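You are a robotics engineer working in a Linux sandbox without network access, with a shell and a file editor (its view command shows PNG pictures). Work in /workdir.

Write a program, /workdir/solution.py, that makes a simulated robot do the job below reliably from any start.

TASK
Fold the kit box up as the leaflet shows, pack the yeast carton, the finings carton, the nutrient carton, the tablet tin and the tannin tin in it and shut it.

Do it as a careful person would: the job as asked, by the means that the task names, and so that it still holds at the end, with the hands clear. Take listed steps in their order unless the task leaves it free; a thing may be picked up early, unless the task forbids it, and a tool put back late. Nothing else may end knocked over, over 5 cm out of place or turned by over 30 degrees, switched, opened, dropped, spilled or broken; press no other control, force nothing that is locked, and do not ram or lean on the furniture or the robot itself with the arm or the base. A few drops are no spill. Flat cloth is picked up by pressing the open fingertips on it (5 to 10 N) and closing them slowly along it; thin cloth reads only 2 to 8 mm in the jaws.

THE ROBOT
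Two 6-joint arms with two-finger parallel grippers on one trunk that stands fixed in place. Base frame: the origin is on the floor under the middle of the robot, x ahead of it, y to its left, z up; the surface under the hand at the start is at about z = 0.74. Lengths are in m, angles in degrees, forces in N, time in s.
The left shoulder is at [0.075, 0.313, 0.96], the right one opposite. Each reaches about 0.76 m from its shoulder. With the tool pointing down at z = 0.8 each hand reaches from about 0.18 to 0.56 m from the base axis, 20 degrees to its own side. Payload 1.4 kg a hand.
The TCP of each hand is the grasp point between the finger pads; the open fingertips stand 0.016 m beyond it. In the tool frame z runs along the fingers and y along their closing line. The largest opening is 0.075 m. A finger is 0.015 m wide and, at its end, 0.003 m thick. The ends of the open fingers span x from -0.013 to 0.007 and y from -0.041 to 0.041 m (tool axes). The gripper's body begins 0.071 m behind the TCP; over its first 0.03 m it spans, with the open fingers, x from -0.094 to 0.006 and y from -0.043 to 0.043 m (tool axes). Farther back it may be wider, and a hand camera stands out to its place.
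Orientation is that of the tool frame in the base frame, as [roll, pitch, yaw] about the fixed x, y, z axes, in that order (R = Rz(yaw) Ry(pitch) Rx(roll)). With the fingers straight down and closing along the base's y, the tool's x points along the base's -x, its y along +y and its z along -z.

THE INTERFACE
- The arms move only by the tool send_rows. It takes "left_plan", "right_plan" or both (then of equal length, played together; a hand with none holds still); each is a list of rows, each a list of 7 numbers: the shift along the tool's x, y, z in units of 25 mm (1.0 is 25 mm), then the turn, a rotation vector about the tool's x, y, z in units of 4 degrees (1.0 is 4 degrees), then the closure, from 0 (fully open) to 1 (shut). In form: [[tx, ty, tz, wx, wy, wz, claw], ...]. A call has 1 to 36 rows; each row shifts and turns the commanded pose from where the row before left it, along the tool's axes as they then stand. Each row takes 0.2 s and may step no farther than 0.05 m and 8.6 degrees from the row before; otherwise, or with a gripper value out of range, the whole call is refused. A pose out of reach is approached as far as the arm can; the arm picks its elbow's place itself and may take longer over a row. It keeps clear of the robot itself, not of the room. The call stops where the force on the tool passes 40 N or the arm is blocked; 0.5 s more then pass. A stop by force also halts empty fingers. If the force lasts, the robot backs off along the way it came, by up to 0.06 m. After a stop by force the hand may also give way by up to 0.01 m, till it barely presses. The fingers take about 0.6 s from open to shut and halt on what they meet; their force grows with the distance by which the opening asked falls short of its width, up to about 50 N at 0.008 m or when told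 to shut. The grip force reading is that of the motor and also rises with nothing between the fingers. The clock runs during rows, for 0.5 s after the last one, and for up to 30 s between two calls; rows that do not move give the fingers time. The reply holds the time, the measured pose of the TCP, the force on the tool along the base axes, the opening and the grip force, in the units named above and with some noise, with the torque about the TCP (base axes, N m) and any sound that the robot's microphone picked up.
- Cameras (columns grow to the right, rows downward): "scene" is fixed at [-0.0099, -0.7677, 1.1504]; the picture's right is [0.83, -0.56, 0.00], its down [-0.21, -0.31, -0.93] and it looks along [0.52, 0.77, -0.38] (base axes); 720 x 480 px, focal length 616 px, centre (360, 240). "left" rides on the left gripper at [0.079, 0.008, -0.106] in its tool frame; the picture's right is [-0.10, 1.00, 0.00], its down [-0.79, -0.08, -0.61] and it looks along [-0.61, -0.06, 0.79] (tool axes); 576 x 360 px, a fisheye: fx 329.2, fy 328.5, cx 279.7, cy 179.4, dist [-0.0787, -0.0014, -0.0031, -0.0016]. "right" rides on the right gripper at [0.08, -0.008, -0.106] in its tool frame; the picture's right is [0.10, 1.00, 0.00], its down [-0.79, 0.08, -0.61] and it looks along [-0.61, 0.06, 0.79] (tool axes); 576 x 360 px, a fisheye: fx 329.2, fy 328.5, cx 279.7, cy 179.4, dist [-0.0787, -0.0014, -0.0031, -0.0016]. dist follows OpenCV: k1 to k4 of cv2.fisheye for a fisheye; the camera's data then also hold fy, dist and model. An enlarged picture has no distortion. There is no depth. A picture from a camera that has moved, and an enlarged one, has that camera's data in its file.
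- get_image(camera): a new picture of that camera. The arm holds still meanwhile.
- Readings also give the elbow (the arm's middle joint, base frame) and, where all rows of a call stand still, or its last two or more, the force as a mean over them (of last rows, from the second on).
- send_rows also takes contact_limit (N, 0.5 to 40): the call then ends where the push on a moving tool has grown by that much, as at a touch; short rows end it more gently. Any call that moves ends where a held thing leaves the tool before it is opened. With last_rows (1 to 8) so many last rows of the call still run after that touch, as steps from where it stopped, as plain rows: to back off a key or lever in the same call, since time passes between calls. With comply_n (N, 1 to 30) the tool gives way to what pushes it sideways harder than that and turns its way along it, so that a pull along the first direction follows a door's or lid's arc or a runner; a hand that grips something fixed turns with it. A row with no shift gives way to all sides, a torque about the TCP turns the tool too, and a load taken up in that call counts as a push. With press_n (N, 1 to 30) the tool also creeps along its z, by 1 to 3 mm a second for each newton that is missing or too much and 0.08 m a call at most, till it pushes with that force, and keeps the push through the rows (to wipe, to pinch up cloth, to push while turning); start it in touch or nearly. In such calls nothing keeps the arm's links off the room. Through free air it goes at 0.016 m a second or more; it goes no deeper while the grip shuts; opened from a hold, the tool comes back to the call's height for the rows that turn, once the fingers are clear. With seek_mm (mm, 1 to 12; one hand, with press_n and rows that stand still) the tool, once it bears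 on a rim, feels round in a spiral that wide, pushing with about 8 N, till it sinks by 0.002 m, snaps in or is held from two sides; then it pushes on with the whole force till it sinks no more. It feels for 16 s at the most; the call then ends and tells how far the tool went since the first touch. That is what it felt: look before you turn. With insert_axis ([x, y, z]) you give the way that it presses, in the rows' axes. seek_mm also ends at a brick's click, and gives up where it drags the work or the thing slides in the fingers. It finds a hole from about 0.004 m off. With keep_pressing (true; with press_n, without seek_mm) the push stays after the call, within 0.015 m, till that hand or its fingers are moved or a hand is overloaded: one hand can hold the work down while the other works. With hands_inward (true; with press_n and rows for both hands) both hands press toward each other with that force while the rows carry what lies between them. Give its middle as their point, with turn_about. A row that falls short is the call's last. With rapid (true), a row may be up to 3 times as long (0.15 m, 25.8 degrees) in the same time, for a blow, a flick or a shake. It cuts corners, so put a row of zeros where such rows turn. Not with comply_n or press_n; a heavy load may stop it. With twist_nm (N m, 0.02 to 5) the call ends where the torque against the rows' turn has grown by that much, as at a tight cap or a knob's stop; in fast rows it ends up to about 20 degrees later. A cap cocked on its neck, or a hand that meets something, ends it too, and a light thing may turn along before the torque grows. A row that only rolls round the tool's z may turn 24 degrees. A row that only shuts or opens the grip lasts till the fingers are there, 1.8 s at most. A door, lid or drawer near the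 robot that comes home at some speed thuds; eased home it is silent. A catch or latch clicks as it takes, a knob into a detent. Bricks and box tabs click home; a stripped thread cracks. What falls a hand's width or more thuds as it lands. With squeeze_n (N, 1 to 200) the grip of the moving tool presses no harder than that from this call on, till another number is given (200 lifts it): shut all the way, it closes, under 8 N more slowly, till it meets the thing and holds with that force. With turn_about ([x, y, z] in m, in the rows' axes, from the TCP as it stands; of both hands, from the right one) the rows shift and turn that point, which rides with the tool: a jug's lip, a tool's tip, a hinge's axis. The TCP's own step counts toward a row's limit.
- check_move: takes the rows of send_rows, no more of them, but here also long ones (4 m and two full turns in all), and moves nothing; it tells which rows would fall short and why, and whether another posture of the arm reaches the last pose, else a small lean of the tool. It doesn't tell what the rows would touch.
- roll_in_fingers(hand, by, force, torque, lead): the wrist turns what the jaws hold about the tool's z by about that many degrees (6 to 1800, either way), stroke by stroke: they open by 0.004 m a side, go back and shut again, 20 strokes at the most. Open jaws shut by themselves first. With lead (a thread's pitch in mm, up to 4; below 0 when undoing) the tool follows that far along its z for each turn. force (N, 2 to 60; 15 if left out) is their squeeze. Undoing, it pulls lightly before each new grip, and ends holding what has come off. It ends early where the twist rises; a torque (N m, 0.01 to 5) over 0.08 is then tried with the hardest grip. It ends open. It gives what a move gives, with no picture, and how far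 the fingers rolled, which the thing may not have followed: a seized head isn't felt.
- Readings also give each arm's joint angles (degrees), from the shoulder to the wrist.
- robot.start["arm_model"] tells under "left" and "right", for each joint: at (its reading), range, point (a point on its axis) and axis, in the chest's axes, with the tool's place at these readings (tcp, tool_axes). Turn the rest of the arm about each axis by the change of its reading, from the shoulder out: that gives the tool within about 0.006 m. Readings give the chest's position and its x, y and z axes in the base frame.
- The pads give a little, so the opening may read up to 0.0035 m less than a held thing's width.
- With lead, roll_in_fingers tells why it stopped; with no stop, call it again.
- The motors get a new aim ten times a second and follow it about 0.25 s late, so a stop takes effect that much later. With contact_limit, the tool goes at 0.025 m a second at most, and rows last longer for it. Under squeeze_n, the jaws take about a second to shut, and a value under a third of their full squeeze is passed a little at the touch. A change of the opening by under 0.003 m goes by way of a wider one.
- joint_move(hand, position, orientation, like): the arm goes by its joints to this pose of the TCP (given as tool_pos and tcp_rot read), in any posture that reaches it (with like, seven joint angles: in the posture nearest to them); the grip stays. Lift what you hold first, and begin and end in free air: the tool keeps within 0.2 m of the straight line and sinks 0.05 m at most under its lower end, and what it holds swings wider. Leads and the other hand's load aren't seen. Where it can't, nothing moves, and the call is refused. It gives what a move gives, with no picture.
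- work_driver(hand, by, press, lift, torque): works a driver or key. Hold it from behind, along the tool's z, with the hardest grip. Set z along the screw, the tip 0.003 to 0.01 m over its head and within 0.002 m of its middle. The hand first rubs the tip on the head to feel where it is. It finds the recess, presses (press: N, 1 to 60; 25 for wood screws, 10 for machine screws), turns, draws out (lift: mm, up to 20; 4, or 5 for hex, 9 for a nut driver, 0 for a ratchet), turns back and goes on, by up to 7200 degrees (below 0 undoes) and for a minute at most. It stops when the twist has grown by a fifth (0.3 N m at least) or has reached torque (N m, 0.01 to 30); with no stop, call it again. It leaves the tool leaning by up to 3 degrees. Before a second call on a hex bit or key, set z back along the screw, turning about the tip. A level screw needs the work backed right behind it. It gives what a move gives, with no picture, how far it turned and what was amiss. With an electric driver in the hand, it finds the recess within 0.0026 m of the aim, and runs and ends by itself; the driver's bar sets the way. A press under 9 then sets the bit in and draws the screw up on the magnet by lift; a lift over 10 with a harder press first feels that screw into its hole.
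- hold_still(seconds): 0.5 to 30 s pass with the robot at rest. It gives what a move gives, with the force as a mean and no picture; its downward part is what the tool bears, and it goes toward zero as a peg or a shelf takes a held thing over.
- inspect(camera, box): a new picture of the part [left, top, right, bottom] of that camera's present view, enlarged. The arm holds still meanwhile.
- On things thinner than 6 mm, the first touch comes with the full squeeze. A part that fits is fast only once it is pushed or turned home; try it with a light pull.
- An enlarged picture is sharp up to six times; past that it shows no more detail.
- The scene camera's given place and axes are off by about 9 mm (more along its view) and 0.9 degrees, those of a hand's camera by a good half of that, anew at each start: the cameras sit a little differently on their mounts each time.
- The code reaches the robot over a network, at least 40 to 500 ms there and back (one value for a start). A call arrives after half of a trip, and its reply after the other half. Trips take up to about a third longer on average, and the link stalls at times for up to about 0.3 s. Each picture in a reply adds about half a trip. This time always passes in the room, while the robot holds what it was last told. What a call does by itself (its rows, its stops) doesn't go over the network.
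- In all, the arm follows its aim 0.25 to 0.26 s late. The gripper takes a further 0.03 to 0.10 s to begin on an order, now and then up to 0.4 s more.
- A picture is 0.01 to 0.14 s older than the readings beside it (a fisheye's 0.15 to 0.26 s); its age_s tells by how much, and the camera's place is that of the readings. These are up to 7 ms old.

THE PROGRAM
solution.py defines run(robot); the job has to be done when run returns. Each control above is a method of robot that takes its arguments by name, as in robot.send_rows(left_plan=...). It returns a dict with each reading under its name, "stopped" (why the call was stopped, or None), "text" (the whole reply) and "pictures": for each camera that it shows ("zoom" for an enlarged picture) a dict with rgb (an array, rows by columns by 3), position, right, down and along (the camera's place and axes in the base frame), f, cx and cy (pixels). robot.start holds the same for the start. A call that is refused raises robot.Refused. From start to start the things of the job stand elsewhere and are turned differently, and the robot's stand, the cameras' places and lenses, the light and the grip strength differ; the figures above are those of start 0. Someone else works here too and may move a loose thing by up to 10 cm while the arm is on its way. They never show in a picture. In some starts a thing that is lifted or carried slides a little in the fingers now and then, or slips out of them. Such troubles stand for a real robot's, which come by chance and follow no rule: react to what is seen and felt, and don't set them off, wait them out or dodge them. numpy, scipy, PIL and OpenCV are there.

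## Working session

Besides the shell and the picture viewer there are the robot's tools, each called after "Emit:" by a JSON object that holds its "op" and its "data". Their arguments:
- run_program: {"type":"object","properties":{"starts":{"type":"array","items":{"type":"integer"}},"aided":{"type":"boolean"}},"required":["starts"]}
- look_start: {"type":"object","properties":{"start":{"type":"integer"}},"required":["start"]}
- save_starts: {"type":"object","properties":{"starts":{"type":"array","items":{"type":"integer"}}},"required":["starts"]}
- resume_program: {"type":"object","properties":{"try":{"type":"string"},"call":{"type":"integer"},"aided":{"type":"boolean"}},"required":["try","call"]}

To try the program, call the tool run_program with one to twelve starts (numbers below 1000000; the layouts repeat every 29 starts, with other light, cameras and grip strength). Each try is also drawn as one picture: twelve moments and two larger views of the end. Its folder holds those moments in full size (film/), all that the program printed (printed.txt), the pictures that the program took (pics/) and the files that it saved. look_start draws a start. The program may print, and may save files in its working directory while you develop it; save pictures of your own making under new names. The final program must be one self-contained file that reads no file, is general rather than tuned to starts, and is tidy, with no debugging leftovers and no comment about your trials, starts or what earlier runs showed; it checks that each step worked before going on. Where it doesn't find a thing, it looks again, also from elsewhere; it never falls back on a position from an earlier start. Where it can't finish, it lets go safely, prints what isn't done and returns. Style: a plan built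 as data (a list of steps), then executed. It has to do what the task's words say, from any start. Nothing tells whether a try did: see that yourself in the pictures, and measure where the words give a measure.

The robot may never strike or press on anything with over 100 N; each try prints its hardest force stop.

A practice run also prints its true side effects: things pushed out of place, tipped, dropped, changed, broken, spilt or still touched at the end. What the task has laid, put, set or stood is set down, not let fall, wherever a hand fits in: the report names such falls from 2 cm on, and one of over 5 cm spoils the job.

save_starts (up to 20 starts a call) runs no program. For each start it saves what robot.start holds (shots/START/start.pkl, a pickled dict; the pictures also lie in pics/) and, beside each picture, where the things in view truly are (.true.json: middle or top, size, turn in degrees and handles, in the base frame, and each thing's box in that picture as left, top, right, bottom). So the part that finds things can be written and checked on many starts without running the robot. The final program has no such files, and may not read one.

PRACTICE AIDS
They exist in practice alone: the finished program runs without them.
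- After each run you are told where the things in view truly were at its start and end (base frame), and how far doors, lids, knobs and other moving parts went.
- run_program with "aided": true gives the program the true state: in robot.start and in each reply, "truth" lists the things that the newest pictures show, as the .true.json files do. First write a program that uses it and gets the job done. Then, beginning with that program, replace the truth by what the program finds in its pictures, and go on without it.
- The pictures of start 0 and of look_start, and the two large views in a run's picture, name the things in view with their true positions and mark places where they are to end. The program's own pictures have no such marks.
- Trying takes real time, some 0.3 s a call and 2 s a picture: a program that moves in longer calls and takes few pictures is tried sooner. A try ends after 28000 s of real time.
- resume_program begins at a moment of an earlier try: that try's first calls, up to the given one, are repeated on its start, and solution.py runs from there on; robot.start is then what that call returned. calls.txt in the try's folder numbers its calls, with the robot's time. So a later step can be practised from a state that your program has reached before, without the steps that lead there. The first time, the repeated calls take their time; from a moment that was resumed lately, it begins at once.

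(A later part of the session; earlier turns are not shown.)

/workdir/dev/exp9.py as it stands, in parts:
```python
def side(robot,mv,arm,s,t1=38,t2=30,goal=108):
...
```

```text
0:183 1:211 2:237 3:253 4:333 5:376 6:410 7:631 8:645 9:670 10:741 11:810 12:864 13:917 14:941 15:965 16:1021
real 2218 cpu 199 clock 2251.2

start 24: the program ran to its end; ended at 1057 s after 489 calls; force stops 0; side effects: none; picture: runs/075_start24/film.png
truly, at the start (base frame, m): kit box middle [0.317, -0.347, 0.741], turned 5.0 degrees; yeast carton middle [0.394, 0.055, 0.754], turned 99.0 degrees; kit box inside top [0.317, -0.345, 0.743], turned 5.0 degrees; finings carton middle [0.458, 0.108, 0.755], turned 99.0 degrees; nutrient carton middle [0.536, 0.079, 0.755], turned 99.0 degrees; tablet tin middle [0.378, 0.148, 0.755], turned 99.0 degrees; tannin tin middle [0.52, 0.172, 0.755], turned 99.0 degrees; kit box right back ear middle [0.434, -0.231, 0.741], turned to 0.0 degrees (shut 90.0, open 0.0); kit box back wall middle [0.309, -0.241, 0.741], turned to -0.0 degrees (shut 90.0, open 0.0); kit box right lid wing middle [0.416, -0.128, 0.741], turned to 0.0 degrees (shut 90.0, open 0.0); kit box lid middle [0.301, -0.14, 0.741], turned to 0.0 degrees (shut 90.0, open 0.0); kit box right side middle [0.443, -0.336, 0.741], turned to 0.0 degrees (shut 90.0, open 0.0); kit box lid flap middle [0.293, -0.044, 0.741], turned to 0.0 degrees (shut 90.0, open 0.0); kit box left back ear middle [0.183, -0.251, 0.741], turned to 0.0 degrees (shut 90.0, open 0.0); kit box left lid wing middle [0.185, -0.146, 0.741], turned to 0.0 degrees (shut 90.0, open 0.0); kit box leaflet middle [0.667, -0.281, 0.873], turned -80.0 degrees
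truly, at the end (base frame, m): kit box middle [0.251, -0.292, 0.742], turned 3.0 degrees; yeast carton middle [0.394, 0.055, 0.754], turned 99.0 degrees; kit box inside top [0.251, -0.29, 0.743], turned 3.0 degrees; finings carton middle [0.458, 0.109, 0.755], turned 99.0 degrees; nutrient carton middle [0.536, 0.079, 0.755], turned 99.0 degrees; tablet tin middle [0.378, 0.148, 0.755], turned 99.0 degrees; tannin tin middle [0.52, 0.172, 0.755], turned 99.0 degrees; kit box inner wall middle [0.258, -0.452, 0.75], turned to 7.2 degrees (shut 90.0, open 0.0); kit box right front ear middle [0.338, -0.378, 0.773], turned to 67.4 degrees (shut 90.0, open 0.0); kit box wall top middle [0.257, -0.426, 0.742], turned to 10.7 degrees (shut 90.0, open 0.0); kit box front wall middle [0.256, -0.398, 0.741], turned to 0.0 degrees (shut 90.0, open 0.0); kit box left front ear middle [0.171, -0.39, 0.772], turned to 56.7 degrees (shut 90.0, open 0.0); kit box right side middle [0.36, -0.287, 0.765], turned to 72.3 degrees (shut 90.0, open 0.0); kit box left side middle [0.143, -0.297, 0.765], turned to 74.0 degrees (shut 90.0, open 0.0); kit box right back ear middle [0.331, -0.201, 0.773], turned to 70.3 degrees (shut 90.0, open 0.0); kit box left back ear middle [0.163, -0.206, 0.772], turned to 65.7 degrees (shut 90.0, open 0.0)
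truly, parts that move: kit box right back ear turns from 90 (shut) to 0 (open) degrees: 0 at the start, -6 to 137.5 on the way, 70.3 at the end; kit box back wall turns from 90 (shut) to 0 (open) degrees: -0 at the start, -2.8 to 0.1 on the way, -0 at the end; kit box right lid wing turns from 90 (shut) to 0 (open) degrees: 0 at the start, 0 to 0.1 on the way, 0 at the end; kit box lid turns from 90 (shut) to 0 (open) degrees: 0 at the start, -0.1 to 0.2 on the way, 0 at the end; kit box right side turns from 90 (shut) to 0 (open) degrees: 0 at the start, 0 to 138.9 on the way, 72.3 at the end; kit box lid flap turns from 90 (shut) to 0 (open) degrees: 0 at the start, 0 to 0.4 on the way, 0.3 at the end; kit box left back ear turns from 90 (shut) to 0 (open) degrees: 0 at the start, -4.8 to 131.7 on the way, 65.7 at the end; kit box left lid wing turns from 90 (shut) to 0 (open) degrees: 0 at the start, 0 to 0.3 on the way, 0.2 at the end
blank True 3 [ 312. -338.] 4 (317, -347, 741, 5.0, 0)
room 57 edge 0.15 [(array([0.5, 0.1]), -82), (array([ 0.6, -0.3]), 9)]
  STOP 201 row 9 (left hand): the arm was blocked (hand on something outside)
  STOP 469 row 9 (left hand): the arm was blocked
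FAILED 6 crease the front wall's top [56] {'box': (251, -292, 742, 3.0, 0), 'back ear+': 70.3, 'side+': 72.3, 'flap': 0.3, 'back ear-': 65.7, 'side-': 74.0, 'front ear+': 67.4, 'top': 10.7, 'inner': 7.2, 'front ear-': 56.7}
0:186 1:221 2:236 3:268 4:297 5:425 6:488
real 1041 cpu 97 clock 1057.2

start 25: the program ran to its end; ended at 1815 s after 871 calls; force stops 1, the hardest at 40 N; side effects: none; picture: runs/075_start25/film.png
truly, at the start (base frame, m): kit box middle [0.481, -0.011, 0.741], turned 158.0 degrees; yeast carton middle [0.562, 0.227, 0.754], turned 166.0 degrees; kit box inside top [0.481, -0.012, 0.743], turned 158.0 degrees; finings carton middle [0.54, 0.308, 0.755], turned 166.0 degrees; nutrient carton middle [0.598, 0.367, 0.755], turned 166.0 degrees; tablet tin middle [0.471, 0.251, 0.755], turned 166.0 degrees; tannin tin middle [0.507, 0.39, 0.755], turned 166.0 degrees; kit box right back ear middle [0.325, -0.063, 0.741], turned to 0.0 degrees (shut 90.0, open 0.0); kit box right side middle [0.364, 0.036, 0.741], turned to 0.0 degrees (shut 90.0, open 0.0); kit box right lid wing middle [0.296, -0.164, 0.741], turned to 0.0 degrees (shut 90.0, open 0.0); kit box back wall middle [0.442, -0.109, 0.741], turned to -0.0 degrees (shut 90.0, open 0.0); kit box right front ear middle [0.404, 0.136, 0.741], turned to -0.0 degrees (shut 90.0, open 0.0); kit box lid middle [0.405, -0.203, 0.741], turned to 0.0 degrees (shut 90.0, open 0.0); kit box front wall middle [0.52, 0.088, 0.741], turned to -0.0 degrees (shut 90.0, open 0.0); kit box wall top middle [0.531, 0.114, 0.741], turned to -0.0 degrees (shut 90.0, open 0.0); kit box lid flap middle [0.37, -0.293, 0.741], turned to 0.0 degrees (shut 90.0, open 0.0)
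truly, at the end (base frame, m): kit box middle [0.372, 0.028, 0.741], turned -169.0 degrees; yeast carton middle [0.562, 0.227, 0.754], turned 166.0 degrees; kit box inside top [0.373, 0.026, 0.743], turned -169.0 degrees; finings carton middle [0.54, 0.308, 0.755], turned 166.0 degrees; nutrient carton middle [0.598, 0.367, 0.755], turned 166.0 degrees; tablet tin middle [0.471, 0.251, 0.755], turned 166.0 degrees; tannin tin middle [0.507, 0.39, 0.755], turned 166.0 degrees; kit box lid flap middle [0.429, -0.271, 0.742], turned to 1.2 degrees (shut 90.0, open 0.0); kit box right lid wing middle [0.297, -0.2, 0.742], turned to 0.6 degrees (shut 90.0, open 0.0); goods tray middle [0.54, 0.308, 0.746], turned 166.0 degrees; kit box lid middle [0.411, -0.176, 0.742], turned to -0.1 degrees (shut 90.0, open 0.0); kit box wall top middle [0.352, 0.137, 0.784], turned to 33.8 degrees (shut 90.0, open 0.0); kit box inner wall middle [0.356, 0.114, 0.794], turned to 76.7 degrees (shut 90.0, open 0.0); kit box front wall middle [0.354, 0.123, 0.761], turned to 53.6 degrees (shut 90.0, open 0.0); kit box left front ear middle [0.432, 0.123, 0.77], turned to 81.7 degrees (shut 90.0, open 0.0); kit box right front ear middle [0.282, 0.095, 0.77], turned to 81.7 degrees (shut 90.0, open 0.0)
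truly, parts that move: kit box right back ear turns from 90 (shut) to 0 (open) degrees: 0 at the start, -1.7 to 131.4 on the way, 66.1 at the end; kit box right side turns from 90 (shut) to 0 (open) degrees: 0 at the start, 0 to 136 on the way, 82.1 at the end; kit box right lid wing turns from 90 (shut) to 0 (open) degrees: 0 at the start, 0 to 0.8 on the way, 0.6 at the end; kit box back wall turns from 90 (shut) to 0 (open) degrees: -0 at the start, -1.5 to 6.2 on the way, 0.1 at the end; kit box right front ear turns from 90 (shut) to 0 (open) degrees: -0 at the start, -1.7 to 120.1 on the way, 81.7 at the end; kit box lid turns from 90 (shut) to 0 (open) degrees: 0 at the start, -0.2 to 0 on the way, -0.1 at the end; kit box front wall turns from 90 (shut) to 0 (open) degrees: -0 at the start, -0.2 to 93.6 on the way, 53.6 at the end; kit box wall top turns from 90 (shut) to 0 (open) degrees: -0 at the start, -0.3 to 61.5 on the way, 33.8 at the end
blank True 3 [480.  -8.] 160 (481, -11, 741, 158.0, 0)
room 59 edge 0.255 [(array([0.6, 0.3]), -14), (array([ 0.7, -0.1]), -9)]
  STOP 221 row 2 (right hand): the force on the tool passed its limit at 40 N 
FAILED 7 roll the front wall over and lock its tabs [] {'box': (372, 28, 741, -169.0, 0), 'back ear+': 66.1, 'side+': 82.1, 'wing+': 0.6, 'front ear+': 81.7, 'front': 53.6, 'top': 33.8, 'flap': 1.4, 'wing-': 0.4, 'back ear-': 74.4, 'side-': 82.1, 'inner': 76.7, 'front ear-': 81.7}
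0:226 1:241 2:271 3:299 4:329 5:385 6:406 7:865
real 1953 cpu 158 clock 1815.1

start 26: the program ran to its end; ended at 2041 s after 884 calls; force stops 2, the hardest at 40 N; side effects: none; picture: runs/075_start26/film.png
truly, at the start (base frame, m): kit box middle [0.459, -0.222, 0.741], turned -166.0 degrees; yeast carton middle [0.504, 0.048, 0.754], turned 179.0 degrees; kit box inside top [0.46, -0.224, 0.743], turned -166.0 degrees; finings carton middle [0.464, 0.12, 0.755], turned 179.0 degrees; nutrient carton middle [0.508, 0.191, 0.755], turned 179.0 degrees; tablet tin middle [0.41, 0.049, 0.755], turned 179.0 degrees; tannin tin middle [0.414, 0.193, 0.755], turned 179.0 degrees; kit box right front ear middle [0.311, -0.148, 0.741], turned to -0.0 degrees (shut 90.0, open 0.0); goods tray middle [0.464, 0.12, 0.746], turned 179.0 degrees; kit box right side middle [0.337, -0.252, 0.741], turned to 0.0 degrees (shut 90.0, open 0.0); kit box front wall middle [0.434, -0.119, 0.741], turned to -0.0 degrees (shut 90.0, open 0.0); kit box wall top middle [0.427, -0.092, 0.741], turned to -0.0 degrees (shut 90.0, open 0.0); kit box inner wall middle [0.42, -0.065, 0.741], turned to -0.0 degrees (shut 90.0, open 0.0); kit box right back ear middle [0.362, -0.355, 0.741], turned to 0.0 degrees (shut 90.0, open 0.0); kit box back wall middle [0.485, -0.325, 0.741], turned to -0.0 degrees (shut 90.0, open 0.0); kit box left front ear middle [0.556, -0.087, 0.741], turned to -0.0 degrees (shut 90.0, open 0.0)
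truly, at the end (base frame, m): kit box middle [0.392, -0.192, 0.741], turned -164.0 degrees; yeast carton middle [0.504, 0.048, 0.754], turned 179.0 degrees; kit box inside top [0.393, -0.193, 0.743], turned -164.0 degrees; finings carton middle [0.464, 0.12, 0.755], turned 179.0 degrees; nutrient carton middle [0.508, 0.191, 0.755], turned 179.0 degrees; tablet tin middle [0.41, 0.049, 0.755], turned 179.0 degrees; tannin tin middle [0.414, 0.193, 0.755], turned 179.0 degrees; kit box right lid wing middle [0.34, -0.426, 0.742], turned to 0.2 degrees (shut 90.0, open 0.0); kit box lid flap middle [0.478, -0.483, 0.742], turned to 0.1 degrees (shut 90.0, open 0.0); kit box lid middle [0.451, -0.391, 0.742], turned to -0.0 degrees (shut 90.0, open 0.0); kit box right back ear middle [0.344, -0.297, 0.767], turned to 71.1 degrees (shut 90.0, open 0.0); kit box back wall middle [0.422, -0.294, 0.742], turned to 0.0 degrees (shut 90.0, open 0.0); kit box right side middle [0.294, -0.22, 0.766], turned to 88.6 degrees (shut 90.0, open 0.0); kit box left lid wing middle [0.563, -0.361, 0.742], turned to 1.1 degrees (shut 90.0, open 0.0); kit box left back ear middle [0.488, -0.252, 0.767], turned to 76.5 degrees (shut 90.0, open 0.0); kit box right front ear middle [0.3, -0.137, 0.767], turned to 89.6 degrees (shut 90.0, open 0.0)
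truly, parts that move: kit box right front ear turns from 90 (shut) to 0 (open) degrees: -0 at the start, -25.5 to 143.1 on the way, 89.6 at the end; kit box right side turns from 90 (shut) to 0 (open) degrees: 0 at the start, 0 to 145.7 on the way, 88.6 at the end; kit box front wall turns from 90 (shut) to 0 (open) degrees: -0 at the start, -0.3 to 90.5 on the way, 89.6 at the end; kit box wall top turns from 90 (shut) to 0 (open) degrees: -0 at the start, -0 to 96.4 on the way, 76.1 at the end; kit box inner wall turns from 90 (shut) to 0 (open) degrees: -0 at the start, -0 to 119.8 on the way, 102.8 at the end; kit box right back ear turns from 90 (shut) to 0 (open) degrees: 0 at the start, -25.5 to 138.1 on the way, 71.1 at the end; kit box back wall turns from 90 (shut) to 0 (open) degrees: -0 at the start, -1.4 to 6.7 on the way, 0 at the end; kit box left front ear turns from 90 (shut) to 0 (open) degrees: -0 at the start, -12 to 140.6 on the way, 89.6 at the end
blank True 3 [ 474. -212.] 192 (459, -222, 741, -166.0, 0)
room 57 edge 0.277 [(array([0.5, 0.1]), -2), (array([ 0.7, -0.3]), 7)]
  STOP 80 row 2 (right hand): the force on the tool passed its limit at 40 N 
  STOP 269 row 2 (right hand): the force on the tool passed its limit at 40 N 
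  STOP 725 row 6 (left hand): the arm was blocked (hand on something outside)
  STOP 728 row 9 (left hand): the arm was blocked (hand on something outside)
  STOP 731 row 9 (left hand): the arm was blocked (hand on something outside)
  STOP 734 row 8 (left hand): the arm was blocked (hand on something outside)
FAILED 7 roll the front wall over and lock its tabs [] {'box': (392, -192, 741, -164.0, 0), 'front ear+': 89.6, 'side+': 88.6, 'front': 89.6, 'top': 76.1, 'inner': 102.8, 'back ear+': 71.1, 'front ear-': 89.6, 'side-': 88.6, 'back ear-': 76.5, 'wing-': 1.3}
0:274 1:300 2:327 3:341 4:356 5:417 6:460 7:879
real 1955 cpu 137 clock 2040.8

start 27: the program ran to its end; ended at 2008 s after 935 calls; force stops 0; side effects: none; picture: runs/075_start27/film.png
truly, at the start (base frame, m): kit box middle [0.308, -0.128, 0.741], turned 19.0 degrees; yeast carton middle [0.438, 0.364, 0.754], turned -94.0 degrees; kit box inside top [0.308, -0.126, 0.743], turned 19.0 degrees; finings carton middle [0.363, 0.327, 0.755], turned -94.0 degrees; nutrient carton middle [0.294, 0.373, 0.755], turned -94.0 degrees; tablet tin middle [0.431, 0.27, 0.755], turned -94.0 degrees; tannin tin middle [0.288, 0.28, 0.755], turned -94.0 degrees; kit box back wall middle [0.274, -0.027, 0.741], turned to -0.0 degrees (shut 90.0, open 0.0); kit box lid middle [0.242, 0.069, 0.741], turned to -0.0 degrees (shut 90.0, open 0.0); goods tray middle [0.363, 0.327, 0.746], turned -94.0 degrees; kit box right back ear middle [0.394, 0.013, 0.741], turned to 0.0 degrees (shut 90.0, open 0.0); kit box right lid wing middle [0.35, 0.109, 0.741], turned to 0.0 degrees (shut 90.0, open 0.0); kit box left back ear middle [0.155, -0.068, 0.741], turned to 0.0 degrees (shut 90.0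, open 0.0); kit box left lid wing middle [0.131, 0.034, 0.741], turned to 0.0 degrees (shut 90.0, open 0.0); kit box lid flap middle [0.211, 0.16, 0.741], turned to 0.0 degrees (shut 90.0, open 0.0); kit box right side middle [0.428, -0.087, 0.741], turned to 0.0 degrees (shut 90.0, open 0.0)
truly, at the end (base frame, m): kit box middle [0.368, -0.119, 0.741], turned 12.0 degrees; yeast carton middle [0.437, 0.369, 0.754], turned -94.0 degrees; kit box inside top [0.368, -0.117, 0.743], turned 12.0 degrees; finings carton middle [0.363, 0.331, 0.755], turned -94.0 degrees; nutrient carton middle [0.294, 0.378, 0.755], turned -94.0 degrees; tablet tin middle [0.431, 0.275, 0.755], turned -94.0 degrees; tannin tin middle [0.288, 0.284, 0.755], turned -94.0 degrees; goods tray middle [0.363, 0.333, 0.746], turned -94.0 degrees; kit box inner wall middle [0.394, -0.241, 0.782], turned to 72.5 degrees (shut 90.0, open 0.0); kit box wall top middle [0.396, -0.247, 0.758], turned to 23.3 degrees (shut 90.0, open 0.0); kit box left front ear middle [0.306, -0.217, 0.774], turned to 81.0 degrees (shut 90.0, open 0.0); kit box front wall middle [0.39, -0.222, 0.749], turned to 16.7 degrees (shut 90.0, open 0.0); kit box lid flap middle [0.304, 0.178, 0.742], turned to 0.3 degrees (shut 90.0, open 0.0); kit box right front ear middle [0.463, -0.188, 0.771], turned to 71.3 degrees (shut 90.0, open 0.0); kit box left side middle [0.261, -0.142, 0.765], turned to 71.8 degrees (shut 90.0, open 0.0)
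truly, parts that move: kit box back wall turns from 90 (shut) to 0 (open) degrees: -0 at the start, -2 to 2.3 on the way, 0 at the end; kit box lid turns from 90 (shut) to 0 (open) degrees: -0 at the start, -0.2 to -0 on the way, -0.2 at the end; kit box right back ear turns from 90 (shut) to 0 (open) degrees: 0 at the start, -9.2 to 142 on the way, 74.4 at the end; kit box right lid wing turns from 90 (shut) to 0 (open) degrees: 0 at the start, 0 to 0.2 on the way, 0.2 at the end; kit box left back ear turns from 90 (shut) to 0 (open) degrees: 0 at the start, 0 to 142.3 on the way, 64.6 at the end; kit box left lid wing turns from 90 (shut) to 0 (open) degrees: 0 at the start, 0 to 0.2 on the way, 0.2 at the end; kit box lid flap turns from 90 (shut) to 0 (open) degrees: 0 at the start, 0 to 0.4 on the way, 0.3 at the end; kit box right side turns from 90 (shut) to 0 (open) degrees: 0 at the start, 0 to 140.5 on the way, 79.4 at the end
blank True 3 [ 300. -122.] 16 (308, -128, 741, 19.0, 0)
room 58 edge 0.084 [(array([0.4, 0.3]), 86), (array([ 0.6, -0.2]), 9)]
  STOP 347 row 9 (left hand): the arm was blocked
  STOP 502 row 5 (left hand): the arm was blocked
  STOP 503 row 7 (left hand): the arm was blocked
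GROSS 513 roll_front [ 2. -0.  0.] {'front': -29, 'top': 85}
  STOP 565 row 5 (left hand): the arm was blocked
  STOP 566 row 7 (left hand): the arm was blocked
  STOP 580 row 5 (left hand): the arm was blocked
  STOP 581 row 7 (left hand): the arm was blocked
  STOP 582 row 7 (left hand): the arm was blocked
  STOP 595 row 5 (left hand): the arm was blocked
  STOP 596 row 7 (left hand): the arm was blocked
  STOP 657 row 5 (left hand): the arm was blocked
  STOP 658 row 7 (left hand): the arm was blocked
  STOP 673 row 5 (left hand): the arm was blocked
  STOP 674 row 7 (left hand): the arm was blocked
  STOP 685 row 5 (left hand): the arm was blocked
  STOP 686 row 7 (left hand): the arm was blocked
  STOP 687 row 7 (left hand): the arm was blocked
  STOP 744 row 5 (left hand): the arm was blocked (forearm on something outside)
  STOP 745 row 4 (left hand): the arm was blocked (forearm on something outside)
  STOP 764 row 4 (left hand): the arm was blocked (forearm on something outside)
FAILED 7 roll the front wall over and lock its tabs [] {'box': (368, -119, 741, 12.0, 0), 'back ear+': 74.4, 'back ear-': 64.6, 'flap': 0.4, 'side+': 79.4, 'front': 16.7, 'top': 23.3, 'inner': 72.5, 'front ear-': 81.0, 'front ear+': 71.3, 'side-': 71.8}
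0:171 1:186 2:201 3:215 4:231 5:343 6:385 7:934
real 2083 cpu 93 clock 2007.7

start 28: the program ran to its end; ended at 1703 s after 846 calls; force stops 1, the hardest at 40 N; side effects: none; picture: runs/075_start28/film.png
truly, at the start (base frame, m): kit box middle [0.349, -0.144, 0.741], turned 151.0 degrees; yeast carton middle [0.449, 0.166, 0.754], turned 61.0 degrees; kit box inside top [0.348, -0.146, 0.743], turned 151.0 degrees; finings carton middle [0.533, 0.169, 0.755], turned 61.0 degrees; nutrient carton middle [0.576, 0.097, 0.755], turned 61.0 degrees; tablet tin middle [0.495, 0.249, 0.755], turned 61.0 degrees; tannin tin middle [0.621, 0.179, 0.755], turned 61.0 degrees; kit box right side middle [0.238, -0.084, 0.741], turned to 0.0 degrees (shut 90.0, open 0.0); kit box front wall middle [0.4, -0.051, 0.741], turned to -0.0 degrees (shut 90.0, open 0.0); kit box back wall middle [0.298, -0.238, 0.741], turned to -0.0 degrees (shut 90.0, open 0.0); kit box right front ear middle [0.29, 0.01, 0.741], turned to 0.0 degrees (shut 90.0, open 0.0); kit box wall top middle [0.413, -0.026, 0.741], turned to -0.0 degrees (shut 90.0, open 0.0); kit box right back ear middle [0.188, -0.177, 0.741], turned to 0.0 degrees (shut 90.0, open 0.0); kit box inner wall middle [0.426, -0.002, 0.741], turned to -0.0 degrees (shut 90.0, open 0.0); kit box left side middle [0.46, -0.205, 0.741], turned to 0.0 degrees (shut 90.0, open 0.0); kit box left front ear middle [0.511, -0.11, 0.741], turned to -0.0 degrees (shut 90.0, open 0.0)
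truly, at the end (base frame, m): kit box middle [0.314, -0.088, 0.741], turned 179.0 degrees; yeast carton middle [0.449, 0.166, 0.754], turned 61.0 degrees; kit box inside top [0.314, -0.09, 0.743], turned 179.0 degrees; finings carton middle [0.533, 0.169, 0.755], turned 61.0 degrees; nutrient carton middle [0.576, 0.097, 0.755], turned 61.0 degrees; tablet tin middle [0.495, 0.249, 0.755], turned 61.0 degrees; tannin tin middle [0.621, 0.179, 0.755], turned 61.0 degrees; kit box lid flap middle [0.311, -0.392, 0.742], turned to 1.0 degrees (shut 90.0, open 0.0); kit box lid middle [0.312, -0.296, 0.742], turned to -0.0 degrees (shut 90.0, open 0.0); kit box right lid wing middle [0.196, -0.298, 0.742], turned to 1.1 degrees (shut 90.0, open 0.0); kit box left lid wing middle [0.428, -0.3, 0.742], turned to 0.8 degrees (shut 90.0, open 0.0); kit box back wall middle [0.313, -0.195, 0.742], turned to 0.0 degrees (shut 90.0, open 0.0); kit box right back ear middle [0.231, -0.179, 0.77], turned to 61.7 degrees (shut 90.0, open 0.0); kit box left back ear middle [0.392, -0.173, 0.77], turned to 77.5 degrees (shut 90.0, open 0.0)
truly, parts that move: kit box right side turns from 90 (shut) to 0 (open) degrees: 0 at the start, 0 to 137.6 on the way, 80 at the end; kit box front wall turns from 90 (shut) to 0 (open) degrees: -0 at the start, -0.2 to 93.8 on the way, 52.2 at the end; kit box back wall turns from 90 (shut) to 0 (open) degrees: -0 at the start, -1.6 to 5.4 on the way, 0 at the end; kit box right front ear turns from 90 (shut) to 0 (open) degrees: 0 at the start, -4.2 to 132 on the way, 79.8 at the end; kit box wall top turns from 90 (shut) to 0 (open) degrees: -0 at the start, -27.1 to 61.1 on the way, 33 at the end; kit box right back ear turns from 90 (shut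) to 0 (open) degrees: 0 at the start, -4.3 to 123.5 on the way, 61.7 at the end; kit box inner wall turns from 90 (shut) to 0 (open) degrees: -0 at the start, -0 to 133.5 on the way, 75 at the end; kit box left side turns from 90 (shut) to 0 (open) degrees: 0 at the start, 0 to 141.1 on the way, 81.3 at the end
blank True 3 [ 348. -128.] 152 (349, -144, 741, 151.0, 0)
room 58 edge 0.073 [(array([0.5, 0.2]), 58), (array([ 0.6, -0.3]), 11)]
  STOP 492 row 3 (left hand): the force on the tool passed its limit at 40 N 
FAILED 7 roll the front wall over and lock its tabs [] {'box': (314, -88, 741, 179.0, 0), 'side+': 80.0, 'front': 52.2, 'front ear+': 79.8, 'top': 33.0, 'back ear+': 61.7, 'inner': 75.0, 'side-': 81.3, 'front ear-': 80.7, 'back ear-': 77.5, 'wing-': 0.6, 'wing+': 1.3, 'flap': 1.0}
0:189 1:203 2:230 3:244 4:276 5:389 6:412 7:840
real 1820 cpu 116 clock 1702.8

start 16: the program ran to its end; ended at 1398 s after 590 calls; force stops 1, the hardest at 40 N; side effects: none; picture: runs/075_start16/film.png
truly, at the start (base frame, m): kit box middle [0.414, -0.171, 0.741], turned 165.0 degrees; yeast carton middle [0.408, 0.117, 0.754], turned 137.0 degrees; kit box inside top [0.413, -0.173, 0.743], turned 165.0 degrees; finings carton middle [0.426, 0.198, 0.755], turned 137.0 degrees; nutrient carton middle [0.506, 0.222, 0.755], turned 137.0 degrees; tablet tin middle [0.339, 0.181, 0.755], turned 137.0 degrees; tannin tin middle [0.437, 0.286, 0.755], turned 137.0 degrees; goods tray middle [0.426, 0.198, 0.746], turned 137.0 degrees; kit box right front ear middle [0.32, -0.035, 0.741], turned to -0.0 degrees (shut 90.0, open 0.0); kit box right side middle [0.292, -0.139, 0.741], turned to 0.0 degrees (shut 90.0, open 0.0); kit box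 right back ear middle [0.265, -0.241, 0.741], turned to 0.0 degrees (shut 90.0, open 0.0); kit box front wall middle [0.441, -0.069, 0.741], turned to -0.0 degrees (shut 90.0, open 0.0); kit box wall top middle [0.448, -0.042, 0.741], turned to -0.0 degrees (shut 90.0, open 0.0); kit box inner wall middle [0.456, -0.015, 0.741], turned to -0.0 degrees (shut 90.0, open 0.0); kit box back wall middle [0.386, -0.274, 0.741], turned to -0.0 degrees (shut 90.0, open 0.0); kit box right lid wing middle [0.247, -0.345, 0.741], turned to 0.0 degrees (shut 90.0, open 0.0)
truly, at the end (base frame, m): kit box middle [0.325, -0.2, 0.742], turned 180.0 degrees; yeast carton middle [0.406, 0.119, 0.754], turned 136.0 degrees; kit box inside top [0.325, -0.201, 0.743], turned 180.0 degrees; finings carton middle [0.425, 0.2, 0.755], turned 136.0 degrees; nutrient carton middle [0.505, 0.224, 0.755], turned 136.0 degrees; tablet tin middle [0.338, 0.184, 0.755], turned 136.0 degrees; tannin tin middle [0.421, 0.263, 0.755], turned 138.0 degrees; kit box lid flap middle [0.324, -0.504, 0.742], turned to 0.1 degrees (shut 90.0, open 0.0); kit box lid middle [0.325, -0.407, 0.741], turned to 0.0 degrees (shut 90.0, open 0.0); kit box right lid wing middle [0.209, -0.41, 0.742], turned to 0.6 degrees (shut 90.0, open 0.0); kit box left lid wing middle [0.44, -0.411, 0.742], turned to 0.4 degrees (shut 90.0, open 0.0); kit box right back ear middle [0.243, -0.288, 0.771], turned to 68.8 degrees (shut 90.0, open 0.0); kit box back wall middle [0.325, -0.306, 0.742], turned to -0.0 degrees (shut 90.0, open 0.0); kit box left back ear middle [0.405, -0.286, 0.771], turned to 74.5 degrees (shut 90.0, open 0.0); goods tray middle [0.425, 0.201, 0.746], turned 136.0 degrees; kit box right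 side middle [0.218, -0.199, 0.765], turned to 76.3 degrees (shut 90.0, open 0.0)
truly, parts that move: kit box right front ear turns from 90 (shut) to 0 (open) degrees: -0 at the start, -1 to 148.6 on the way, 85.3 at the end; kit box right side turns from 90 (shut) to 0 (open) degrees: 0 at the start, 0 to 135.1 on the way, 76.3 at the end; kit box right back ear turns from 90 (shut) to 0 (open) degrees: 0 at the start, -1.1 to 134.1 on the way, 68.8 at the end; kit box front wall turns from 90 (shut) to 0 (open) degrees: -0 at the start, -0.1 to 91.5 on the way, 51.5 at the end; kit box wall top turns from 90 (shut) to 0 (open) degrees: -0 at the start, -5.9 to 59.3 on the way, 31.6 at the end; kit box inner wall turns from 90 (shut) to 0 (open) degrees: -0 at the start, -0 to 131.6 on the way, 75.8 at the end; kit box back wall turns from 90 (shut) to 0 (open) degrees: -0 at the start, -1.4 to 4.7 on the way, -0 at the end; kit box right lid wing turns from 90 (shut) to 0 (open) degrees: 0 at the start, 0 to 0.6 on the way, 0.6 at the end
blank True 3 [ 408. -176.] 160 (414, -171, 741, 165.0, 0)
room 57 edge 0.195 [(array([0.4, 0.2]), -42), (array([ 0.6, -0.2]), 5)]
  STOP 472 row 4 (right hand): the force on the tool passed its limit at 40 N 
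FAILED 7 roll the front wall over and lock its tabs [] {'box': (325, -200, 742, 180.0, 0), 'front ear+': 85.3, 'side+': 76.3, 'back ear+': 68.8, 'front': 51.5, 'top': 31.6, 'inner': 75.8, 'wing+': 0.6, 'back ear-': 74.5, 'wing-': 0.4, 'side-': 78.6, 'front ear-': 82.2}
0:157 1:186 2:213 3:241 4:270 5:319 6:350 7:586
real 1417 cpu 105 clock 1397.5

start 20: the program ran to its end; ended at 1785 s after 827 calls; force stops 0; side effects: none; picture: runs/075_start20/film.png
truly, at the start (base frame, m): kit box middle [0.399, -0.064, 0.741], turned 160.0 degrees; yeast carton middle [0.507, 0.345, 0.754], turned -15.0 degrees; kit box inside top [0.398, -0.066, 0.743], turned 160.0 degrees; finings carton middle [0.53, 0.264, 0.755], turned -15.0 degrees; nutrient carton middle [0.471, 0.205, 0.755], turned -15.0 degrees; tablet tin middle [0.598, 0.321, 0.755], turned -15.0 degrees; tannin tin middle [0.562, 0.181, 0.755], turned -15.0 degrees; kit box right side middle [0.28, -0.021, 0.741], turned to 0.0 degrees (shut 90.0, open 0.0); kit box right back ear middle [0.245, -0.121, 0.741], turned to 0.0 degrees (shut 90.0, open 0.0); kit box right front ear middle [0.317, 0.08, 0.741], turned to -0.0 degrees (shut 90.0, open 0.0); kit box back wall middle [0.363, -0.164, 0.741], turned to -0.0 degrees (shut 90.0, open 0.0); kit box front wall middle [0.435, 0.036, 0.741], turned to -0.0 degrees (shut 90.0, open 0.0); kit box right lid wing middle [0.219, -0.223, 0.741], turned to 0.0 degrees (shut 90.0, open 0.0); kit box wall top middle [0.444, 0.062, 0.741], turned to -0.0 degrees (shut 90.0, open 0.0); kit box inner wall middle [0.453, 0.088, 0.741], turned to -0.0 degrees (shut 90.0, open 0.0); kit box lid middle [0.329, -0.259, 0.741], turned to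 -0.0 degrees (shut 90.0, open 0.0)
truly, at the end (base frame, m): kit box middle [0.338, -0.048, 0.742], turned 179.0 degrees; yeast carton middle [0.507, 0.345, 0.754], turned -15.0 degrees; kit box inside top [0.338, -0.049, 0.743], turned 179.0 degrees; finings carton middle [0.53, 0.264, 0.755], turned -15.0 degrees; nutrient carton middle [0.471, 0.205, 0.755], turned -15.0 degrees; tablet tin middle [0.598, 0.321, 0.755], turned -15.0 degrees; tannin tin middle [0.562, 0.181, 0.755], turned -15.0 degrees; kit box lid flap middle [0.333, -0.351, 0.742], turned to 0.3 degrees (shut 90.0, open 0.0); kit box lid middle [0.334, -0.255, 0.741], turned to 0.0 degrees (shut 90.0, open 0.0); kit box right lid wing middle [0.218, -0.256, 0.742], turned to 0.1 degrees (shut 90.0, open 0.0); kit box left lid wing middle [0.45, -0.26, 0.742], turned to 0.6 degrees (shut 90.0, open 0.0); goods tray middle [0.53, 0.264, 0.746], turned -15.0 degrees; kit box back wall middle [0.336, -0.154, 0.742], turned to -0.0 degrees (shut 90.0, open 0.0); kit box right back ear middle [0.255, -0.138, 0.769], turned to 61.3 degrees (shut 90.0, open 0.0); kit box left back ear middle [0.415, -0.134, 0.769], turned to 75.7 degrees (shut 90.0, open 0.0)
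truly, parts that move: kit box right side turns from 90 (shut) to 0 (open) degrees: 0 at the start, 0 to 134.2 on the way, 81.9 at the end; kit box right back ear turns from 90 (shut) to 0 (open) degrees: 0 at the start, -0.6 to 118.8 on the way, 61.3 at the end; kit box right front ear turns from 90 (shut) to 0 (open) degrees: -0 at the start, -0.7 to 131.4 on the way, 81.5 at the end; kit box back wall turns from 90 (shut) to 0 (open) degrees: -0 at the start, -0.8 to 4 on the way, -0 at the end; kit box front wall turns from 90 (shut) to 0 (open) degrees: -0 at the start, -0.3 to 92.5 on the way, 53.4 at the end; kit box right lid wing turns from 90 (shut) to 0 (open) degrees: 0 at the start, 0 to 0.1 on the way, 0.1 at the end; kit box wall top turns from 90 (shut) to 0 (open) degrees: -0 at the start, -0.2 to 77.7 on the way, 40.6 at the end; kit box inner wall turns from 90 (shut) to 0 (open) degrees: -0 at the start, -0.1 to 124.6 on the way, 69.1 at the end
blank True 3 [402. -62.] 160 (399, -64, 741, 160.0, 0)
room 57 edge 0.101 [(array([0.6, 0.3]), -18), (array([ 0.7, -0.2]), 9)]
  STOP 625 row 3 (right hand): the arm was blocked
  STOP 639 row 4 (right hand): the arm was blocked
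  STOP 640 row 5 (right hand): the arm was blocked
  STOP 641 row 3 (right hand): the arm was blocked
  STOP 642 row 4 (right hand): the arm was blocked
  STOP 643 row 4 (right hand): the arm was blocked
  STOP 659 row 3 (right hand): the arm was blocked
  STOP 706 row 3 (right hand): the arm was blocked
  STOP 707 row 4 (right hand): the arm was blocked
  STOP 718 row 4 (right hand): the arm was blocked
  STOP 719 row 4 (right hand): the arm was blocked
  STOP 720 row 4 (right hand): the arm was blocked
  STOP 721 row 3 (right hand): the arm was blocked
  STOP 722 row 4 (right hand): the arm was blocked
  STOP 738 row 3 (right hand): the arm was blocked
  STOP 778 row 3 (right hand): the arm was blocked
  STOP 779 row 4 (right hand): the arm was blocked
  STOP 793 row 5 (right hand): the arm was blocked
  STOP 794 row 4 (right hand): the arm was blocked
  STOP 795 row 4 (right hand): the arm was blocked
  STOP 796 row 4 (right hand): the arm was blocked
  STOP 810 row 3 (right hand): the arm was blocked
  STOP 811 row 4 (right hand): the arm was blocked
  STOP 812 row 3 (right hand): the arm was blocked
FAILED 7 roll the front wall over and lock its tabs [] {'box': (338, -48, 742, 179.0, 0), 'side+': 81.9, 'back ear+': 61.3, 'front ear+': 81.5, 'front': 53.4, 'top': 40.6, 'inner': 69.1, 'wing-': 0.6, 'back ear-': 75.7, 'flap': 0.3, 'side-': 81.9, 'front ear-': 81.5}
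0:146 1:160 2:188 3:202 4:218 5:261 6:306 7:826
real 1927 cpu 108 clock 1785.2

start 3: the program ran to its end; ended at 2012 s after 918 calls; force stops 2, the hardest at 40 N; side effects: none; picture: runs/075_start3/film.png
truly, at the start (base frame, m): kit box middle [0.391, -0.335, 0.741], turned 8.0 degrees; yeast carton middle [0.525, 0.106, 0.754], turned -174.0 degrees; kit box inside top [0.391, -0.333, 0.743], turned 8.0 degrees; finings carton middle [0.475, 0.173, 0.755], turned -174.0 degrees; nutrient carton middle [0.509, 0.249, 0.755], turned -174.0 degrees; tablet tin middle [0.431, 0.096, 0.755], turned -174.0 degrees; tannin tin middle [0.415, 0.239, 0.755], turned -174.0 degrees; kit box lid middle [0.362, -0.129, 0.741], turned to 0.0 degrees (shut 90.0, open 0.0); kit box back wall middle [0.376, -0.229, 0.741], turned to -0.0 degrees (shut 90.0, open 0.0); kit box left lid wing middle [0.247, -0.142, 0.741], turned to 0.0 degrees (shut 90.0, open 0.0); kit box left back ear middle [0.251, -0.247, 0.741], turned to 0.0 degrees (shut 90.0, open 0.0); kit box right lid wing middle [0.476, -0.11, 0.741], turned to 0.0 degrees (shut 90.0, open 0.0); kit box lid flap middle [0.349, -0.034, 0.741], turned to 0.0 degrees (shut 90.0, open 0.0); kit box right back ear middle [0.501, -0.212, 0.741], turned to 0.0 degrees (shut 90.0, open 0.0); kit box left side middle [0.266, -0.352, 0.741], turned to 0.0 degrees (shut 90.0, open 0.0); kit box right side middle [0.516, -0.317, 0.741], turned to 0.0 degrees (shut 90.0, open 0.0)
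truly, at the end (base frame, m): kit box middle [0.342, -0.293, 0.742], turned -7.0 degrees; yeast carton middle [0.507, 0.118, 0.754], turned 180.0 degrees; kit box inside top [0.342, -0.291, 0.743], turned -7.0 degrees; finings carton middle [0.465, 0.19, 0.755], turned 180.0 degrees; nutrient carton middle [0.508, 0.262, 0.755], turned 180.0 degrees; tablet tin middle [0.413, 0.118, 0.755], turned 180.0 degrees; tannin tin middle [0.414, 0.262, 0.755], turned 180.0 degrees; kit box wall top middle [0.328, -0.405, 0.783], turned to 28.7 degrees (shut 90.0, open 0.0); kit box inner wall middle [0.33, -0.384, 0.798], turned to 72.1 degrees (shut 90.0, open 0.0); kit box front wall middle [0.33, -0.389, 0.761], turned to 51.4 degrees (shut 90.0, open 0.0); kit box left front ear middle [0.256, -0.366, 0.769], turned to 81.7 degrees (shut 90.0, open 0.0); kit box right front ear middle [0.407, -0.384, 0.769], turned to 81.7 degrees (shut 90.0, open 0.0); kit box left side middle [0.238, -0.28, 0.766], turned to 82.9 degrees (shut 90.0, open 0.0); kit box right side middle [0.446, -0.306, 0.766], turned to 82.9 degrees (shut 90.0, open 0.0); kit box left back ear middle [0.275, -0.198, 0.769], turned to 72.4 degrees (shut 90.0, open 0.0); kit box right back ear middle [0.44, -0.206, 0.768], turned to 41.3 degrees (shut 90.0, open 0.0)
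truly, parts that move: kit box lid turns from 90 (shut) to 0 (open) degrees: 0 at the start, -0.7 to 0.2 on the way, -0.7 at the end; kit box back wall turns from 90 (shut) to 0 (open) degrees: -0 at the start, -2.8 to 2.2 on the way, -0.1 at the end; kit box left lid wing turns from 90 (shut) to 0 (open) degrees: 0 at the start, 0 to 0.5 on the way, 0.5 at the end; kit box left back ear turns from 90 (shut) to 0 (open) degrees: 0 at the start, -16.3 to 144.8 on the way, 72.4 at the end; kit box right lid wing turns from 90 (shut) to 0 (open) degrees: 0 at the start, 0 to 0.2 on the way, 0.2 at the end; kit box lid flap turns from 90 (shut) to 0 (open) degrees: 0 at the start, 0 to 0 on the way, 0 at the end; kit box right back ear turns from 90 (shut) to 0 (open) degrees: 0 at the start, -14.2 to 143.5 on the way, 41.3 at the end; kit box left side turns from 90 (shut) to 0 (open) degrees: 0 at the start, 0 to 143.7 on the way, 82.9 at the end
blank True 3 [ 390. -338.] 8 (391, -335, 741, 8.0, 0)
room 57 edge 0.16 [(array([0.5, 0.2]), 6), (array([ 0.6, -0.2]), -5)]
  STOP 160 row 7 (right hand): the arm was blocked (hand on something outside)
  STOP 161 row 9 (right hand): the arm was blocked
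  STOP 163 row 2 (right hand): the force on the tool passed its limit at 40 N 
  STOP 328 row 9 (left hand): the arm was blocked (hand on something outside)
  STOP 481 row 6 (left hand): the arm was blocked
  STOP 895 row 4 (left hand): the force on the tool passed its limit at 40 N 
FAILED 7 roll the front wall over and lock its tabs [] {'box': (342, -293, 742, -7.0, 0), 'lid': -0.7, 'wing-': 0.5, 'back ear-': 72.4, 'back ear+': 41.0, 'side-': 82.9, 'side+': 82.9, 'front': 51.4, 'top': 28.7, 'front ear-': 81.7, 'inner': 72.1, 'front ear+': 81.7}
0:168 1:198 2:214 3:246 4:273 5:313 6:357 7:917
real 2118 cpu 125 clock 2011.6

start 10: the program ran to its end; ended at 1070 s after 493 calls; force stops 0; side effects: none; picture: runs/075_start10/film.png
truly, at the start (base frame, m): kit box middle [0.277, -0.329, 0.741], turned 4.0 degrees; yeast carton middle [0.431, 0.064, 0.754], turned 167.0 degrees; kit box inside top [0.277, -0.327, 0.743], turned 4.0 degrees; finings carton middle [0.406, 0.144, 0.755], turned 167.0 degrees; nutrient carton middle [0.463, 0.204, 0.755], turned 167.0 degrees; tablet tin middle [0.339, 0.085, 0.755], turned 167.0 degrees; tannin tin middle [0.371, 0.225, 0.755], turned 167.0 degrees; kit box back wall middle [0.271, -0.223, 0.741], turned to -0.0 degrees (shut 90.0, open 0.0); kit box lid middle [0.264, -0.122, 0.741], turned to 0.0 degrees (shut 90.0, open 0.0); kit box right lid wing middle [0.38, -0.112, 0.741], turned to 0.0 degrees (shut 90.0, open 0.0); kit box right back ear middle [0.396, -0.216, 0.741], turned to 0.0 degrees (shut 90.0, open 0.0); kit box left lid wing middle [0.148, -0.126, 0.741], turned to 0.0 degrees (shut 90.0, open 0.0); kit box left back ear middle [0.145, -0.232, 0.741], turned to 0.0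 degrees (shut 90.0, open 0.0); kit box lid flap middle [0.258, -0.026, 0.741], turned to 0.0 degrees (shut 90.0, open 0.0); kit box right side middle [0.403, -0.321, 0.741], turned to 0.0 degrees (shut 90.0, open 0.0); kit box left side middle [0.151, -0.337, 0.741], turned to 0.0 degrees (shut 90.0, open 0.0)
truly, at the end (base frame, m): kit box middle [0.239, -0.342, 0.742], turned -6.0 degrees; yeast carton middle [0.431, 0.064, 0.754], turned 167.0 degrees; kit box inside top [0.239, -0.34, 0.743], turned -6.0 degrees; finings carton middle [0.406, 0.144, 0.755], turned 167.0 degrees; nutrient carton middle [0.463, 0.204, 0.755], turned 167.0 degrees; tablet tin middle [0.339, 0.085, 0.755], turned 167.0 degrees; tannin tin middle [0.371, 0.225, 0.755], turned 167.0 degrees; kit box right lid wing middle [0.374, -0.143, 0.742], turned to 0.2 degrees (shut 90.0, open 0.0); kit box right back ear middle [0.333, -0.262, 0.773], turned to 68.8 degrees (shut 90.0, open 0.0); kit box right front ear middle [0.314, -0.435, 0.774], turned to 74.5 degrees (shut 90.0, open 0.0); kit box inner wall middle [0.224, -0.501, 0.75], turned to 19.4 degrees (shut 90.0, open 0.0); kit box wall top middle [0.226, -0.475, 0.742], turned to 1.2 degrees (shut 90.0, open 0.0); kit box lid middle [0.259, -0.135, 0.741], turned to 0.1 degrees (shut 90.0, open 0.0); kit box front wall middle [0.229, -0.447, 0.742], turned to 0.3 degrees (shut 90.0, open 0.0); kit box back wall middle [0.249, -0.236, 0.742], turned to -0.2 degrees (shut 90.0, open 0.0); kit box right side middle [0.348, -0.352, 0.765], turned to 70.1 degrees (shut 90.0, open 0.0)
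truly, parts that move: kit box back wall turns from 90 (shut) to 0 (open) degrees: -0 at the start, -0.3 to 0.4 on the way, -0.2 at the end; kit box lid turns from 90 (shut) to 0 (open) degrees: 0 at the start, -0.1 to 0.1 on the way, 0.1 at the end; kit box right lid wing turns from 90 (shut) to 0 (open) degrees: 0 at the start, 0 to 0.2 on the way, 0.2 at the end; kit box right back ear turns from 90 (shut) to 0 (open) degrees: 0 at the start, -12.8 to 137.4 on the way, 68.8 at the end; kit box left lid wing turns from 90 (shut) to 0 (open) degrees: 0 at the start, 0 to 0.3 on the way, 0.3 at the end; kit box left back ear turns from 90 (shut) to 0 (open) degrees: 0 at the start, 0 to 131.2 on the way, 68 at the end; kit box lid flap turns from 90 (shut) to 0 (open) degrees: 0 at the start, 0 to 0 on the way, 0 at the end; kit box right side turns from 90 (shut) to 0 (open) degrees: 0 at the start, 0 to 142.3 on the way, 70.1 at the end
blank True 3 [ 288. -350.] 4 (277, -329, 741, 4.0, 0)
room 56 edge 0.103 [(array([0.4, 0.1]), 70), (array([ 0.5, -0.3]), -3)]
  STOP 257 row 9 (left hand): the arm was blocked (hand on something outside)
  STOP 267 row 9 (left hand): the arm was blocked (hand on something outside)
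  STOP 342 row 27 (left hand): the arm was blocked (arm near the robot's body)
FAILED 6 crease the front wall's top [56] {'box': (239, -342, 742, -6.0, 0), 'back ear+': 68.8, 'wing-': 0.3, 'back ear-': 68.0, 'side+': 70.1, 'side-': 72.2, 'front': 0.3, 'top': 1.2, 'inner': 19.4, 'front ear-': 57.1, 'front ear+': 74.5}
0:243 1:300 2:326 3:357 4:387 5:427 6:490
real 1078 cpu 96 clock 1069.0
```

```bash
cd /workdir/dev; for s in 21 22 23 24 25 26 27 28 16 20 3 10; do echo "== $s"; grep -A0 "^# {" ../runs/075_start$s/trace.txt | sed -n '6,7p' | python3 -c "
import sys,re
for l in sys.stdin:
    print({k:v for k,v in re.findall(r'(top|inner|front|front ear.|side.): (-?[\d.]+)',l)})"; done
```

```text
== 21
{}
{'front ear+': '72.9', 'side+': '67.8', 'front ear-': '74.8', 'side-': '70.1'}
== 22
{}
{'front ear+': '67.6', 'side+': '67.7', 'front': '0.8', 'front ear-': '74.0', 'side-': '69.4'}
== 23
{}
{'side+': '73.4', 'front': '0.5', 'front ear+': '74.5', 'side-': '67.4', 'front ear-': '74.0'}
== 24
{}
{'side+': '71.3', 'side-': '70.6', 'front ear+': '74.4', 'front': '0.8', 'front ear-': '62.2'}
== 25
{}
{'side+': '63.7', 'front ear+': '61.1', 'side-': '71.6', 'front ear-': '76.3'}
== 26
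{}
{'front ear+': '75.0', 'side+': '75.9', 'front ear-': '71.5', 'side-': '74.7'}
== 27
{}
{'side+': '74.7', 'front ear-': '68.2', 'front ear+': '71.2', 'side-': '66.0'}
== 28
{}
{'side+': '77.9', 'front': '0.6', 'front ear+': '68.0', 'side-': '74.2', 'front ear-': '73.8'}
== 16
{}
{'front ear+': '67.8', 'side+': '72.8', 'side-': '70.3', 'front ear-': '76.9'}
== 20
{}
{'side+': '71.5', 'front ear+': '68.0', 'front': '0.4', 'side-': '75.1', 'front ear-': '76.2'}
== 3
{}
{'side-': '72.7', 'side+': '72.9', 'front ear-': '71.7', 'front ear+': '78.0'}
== 10
{}
{'side+': '70.1', 'side-': '65.3', 'front ear-': '63.6', 'front ear+': '74.8'}
```

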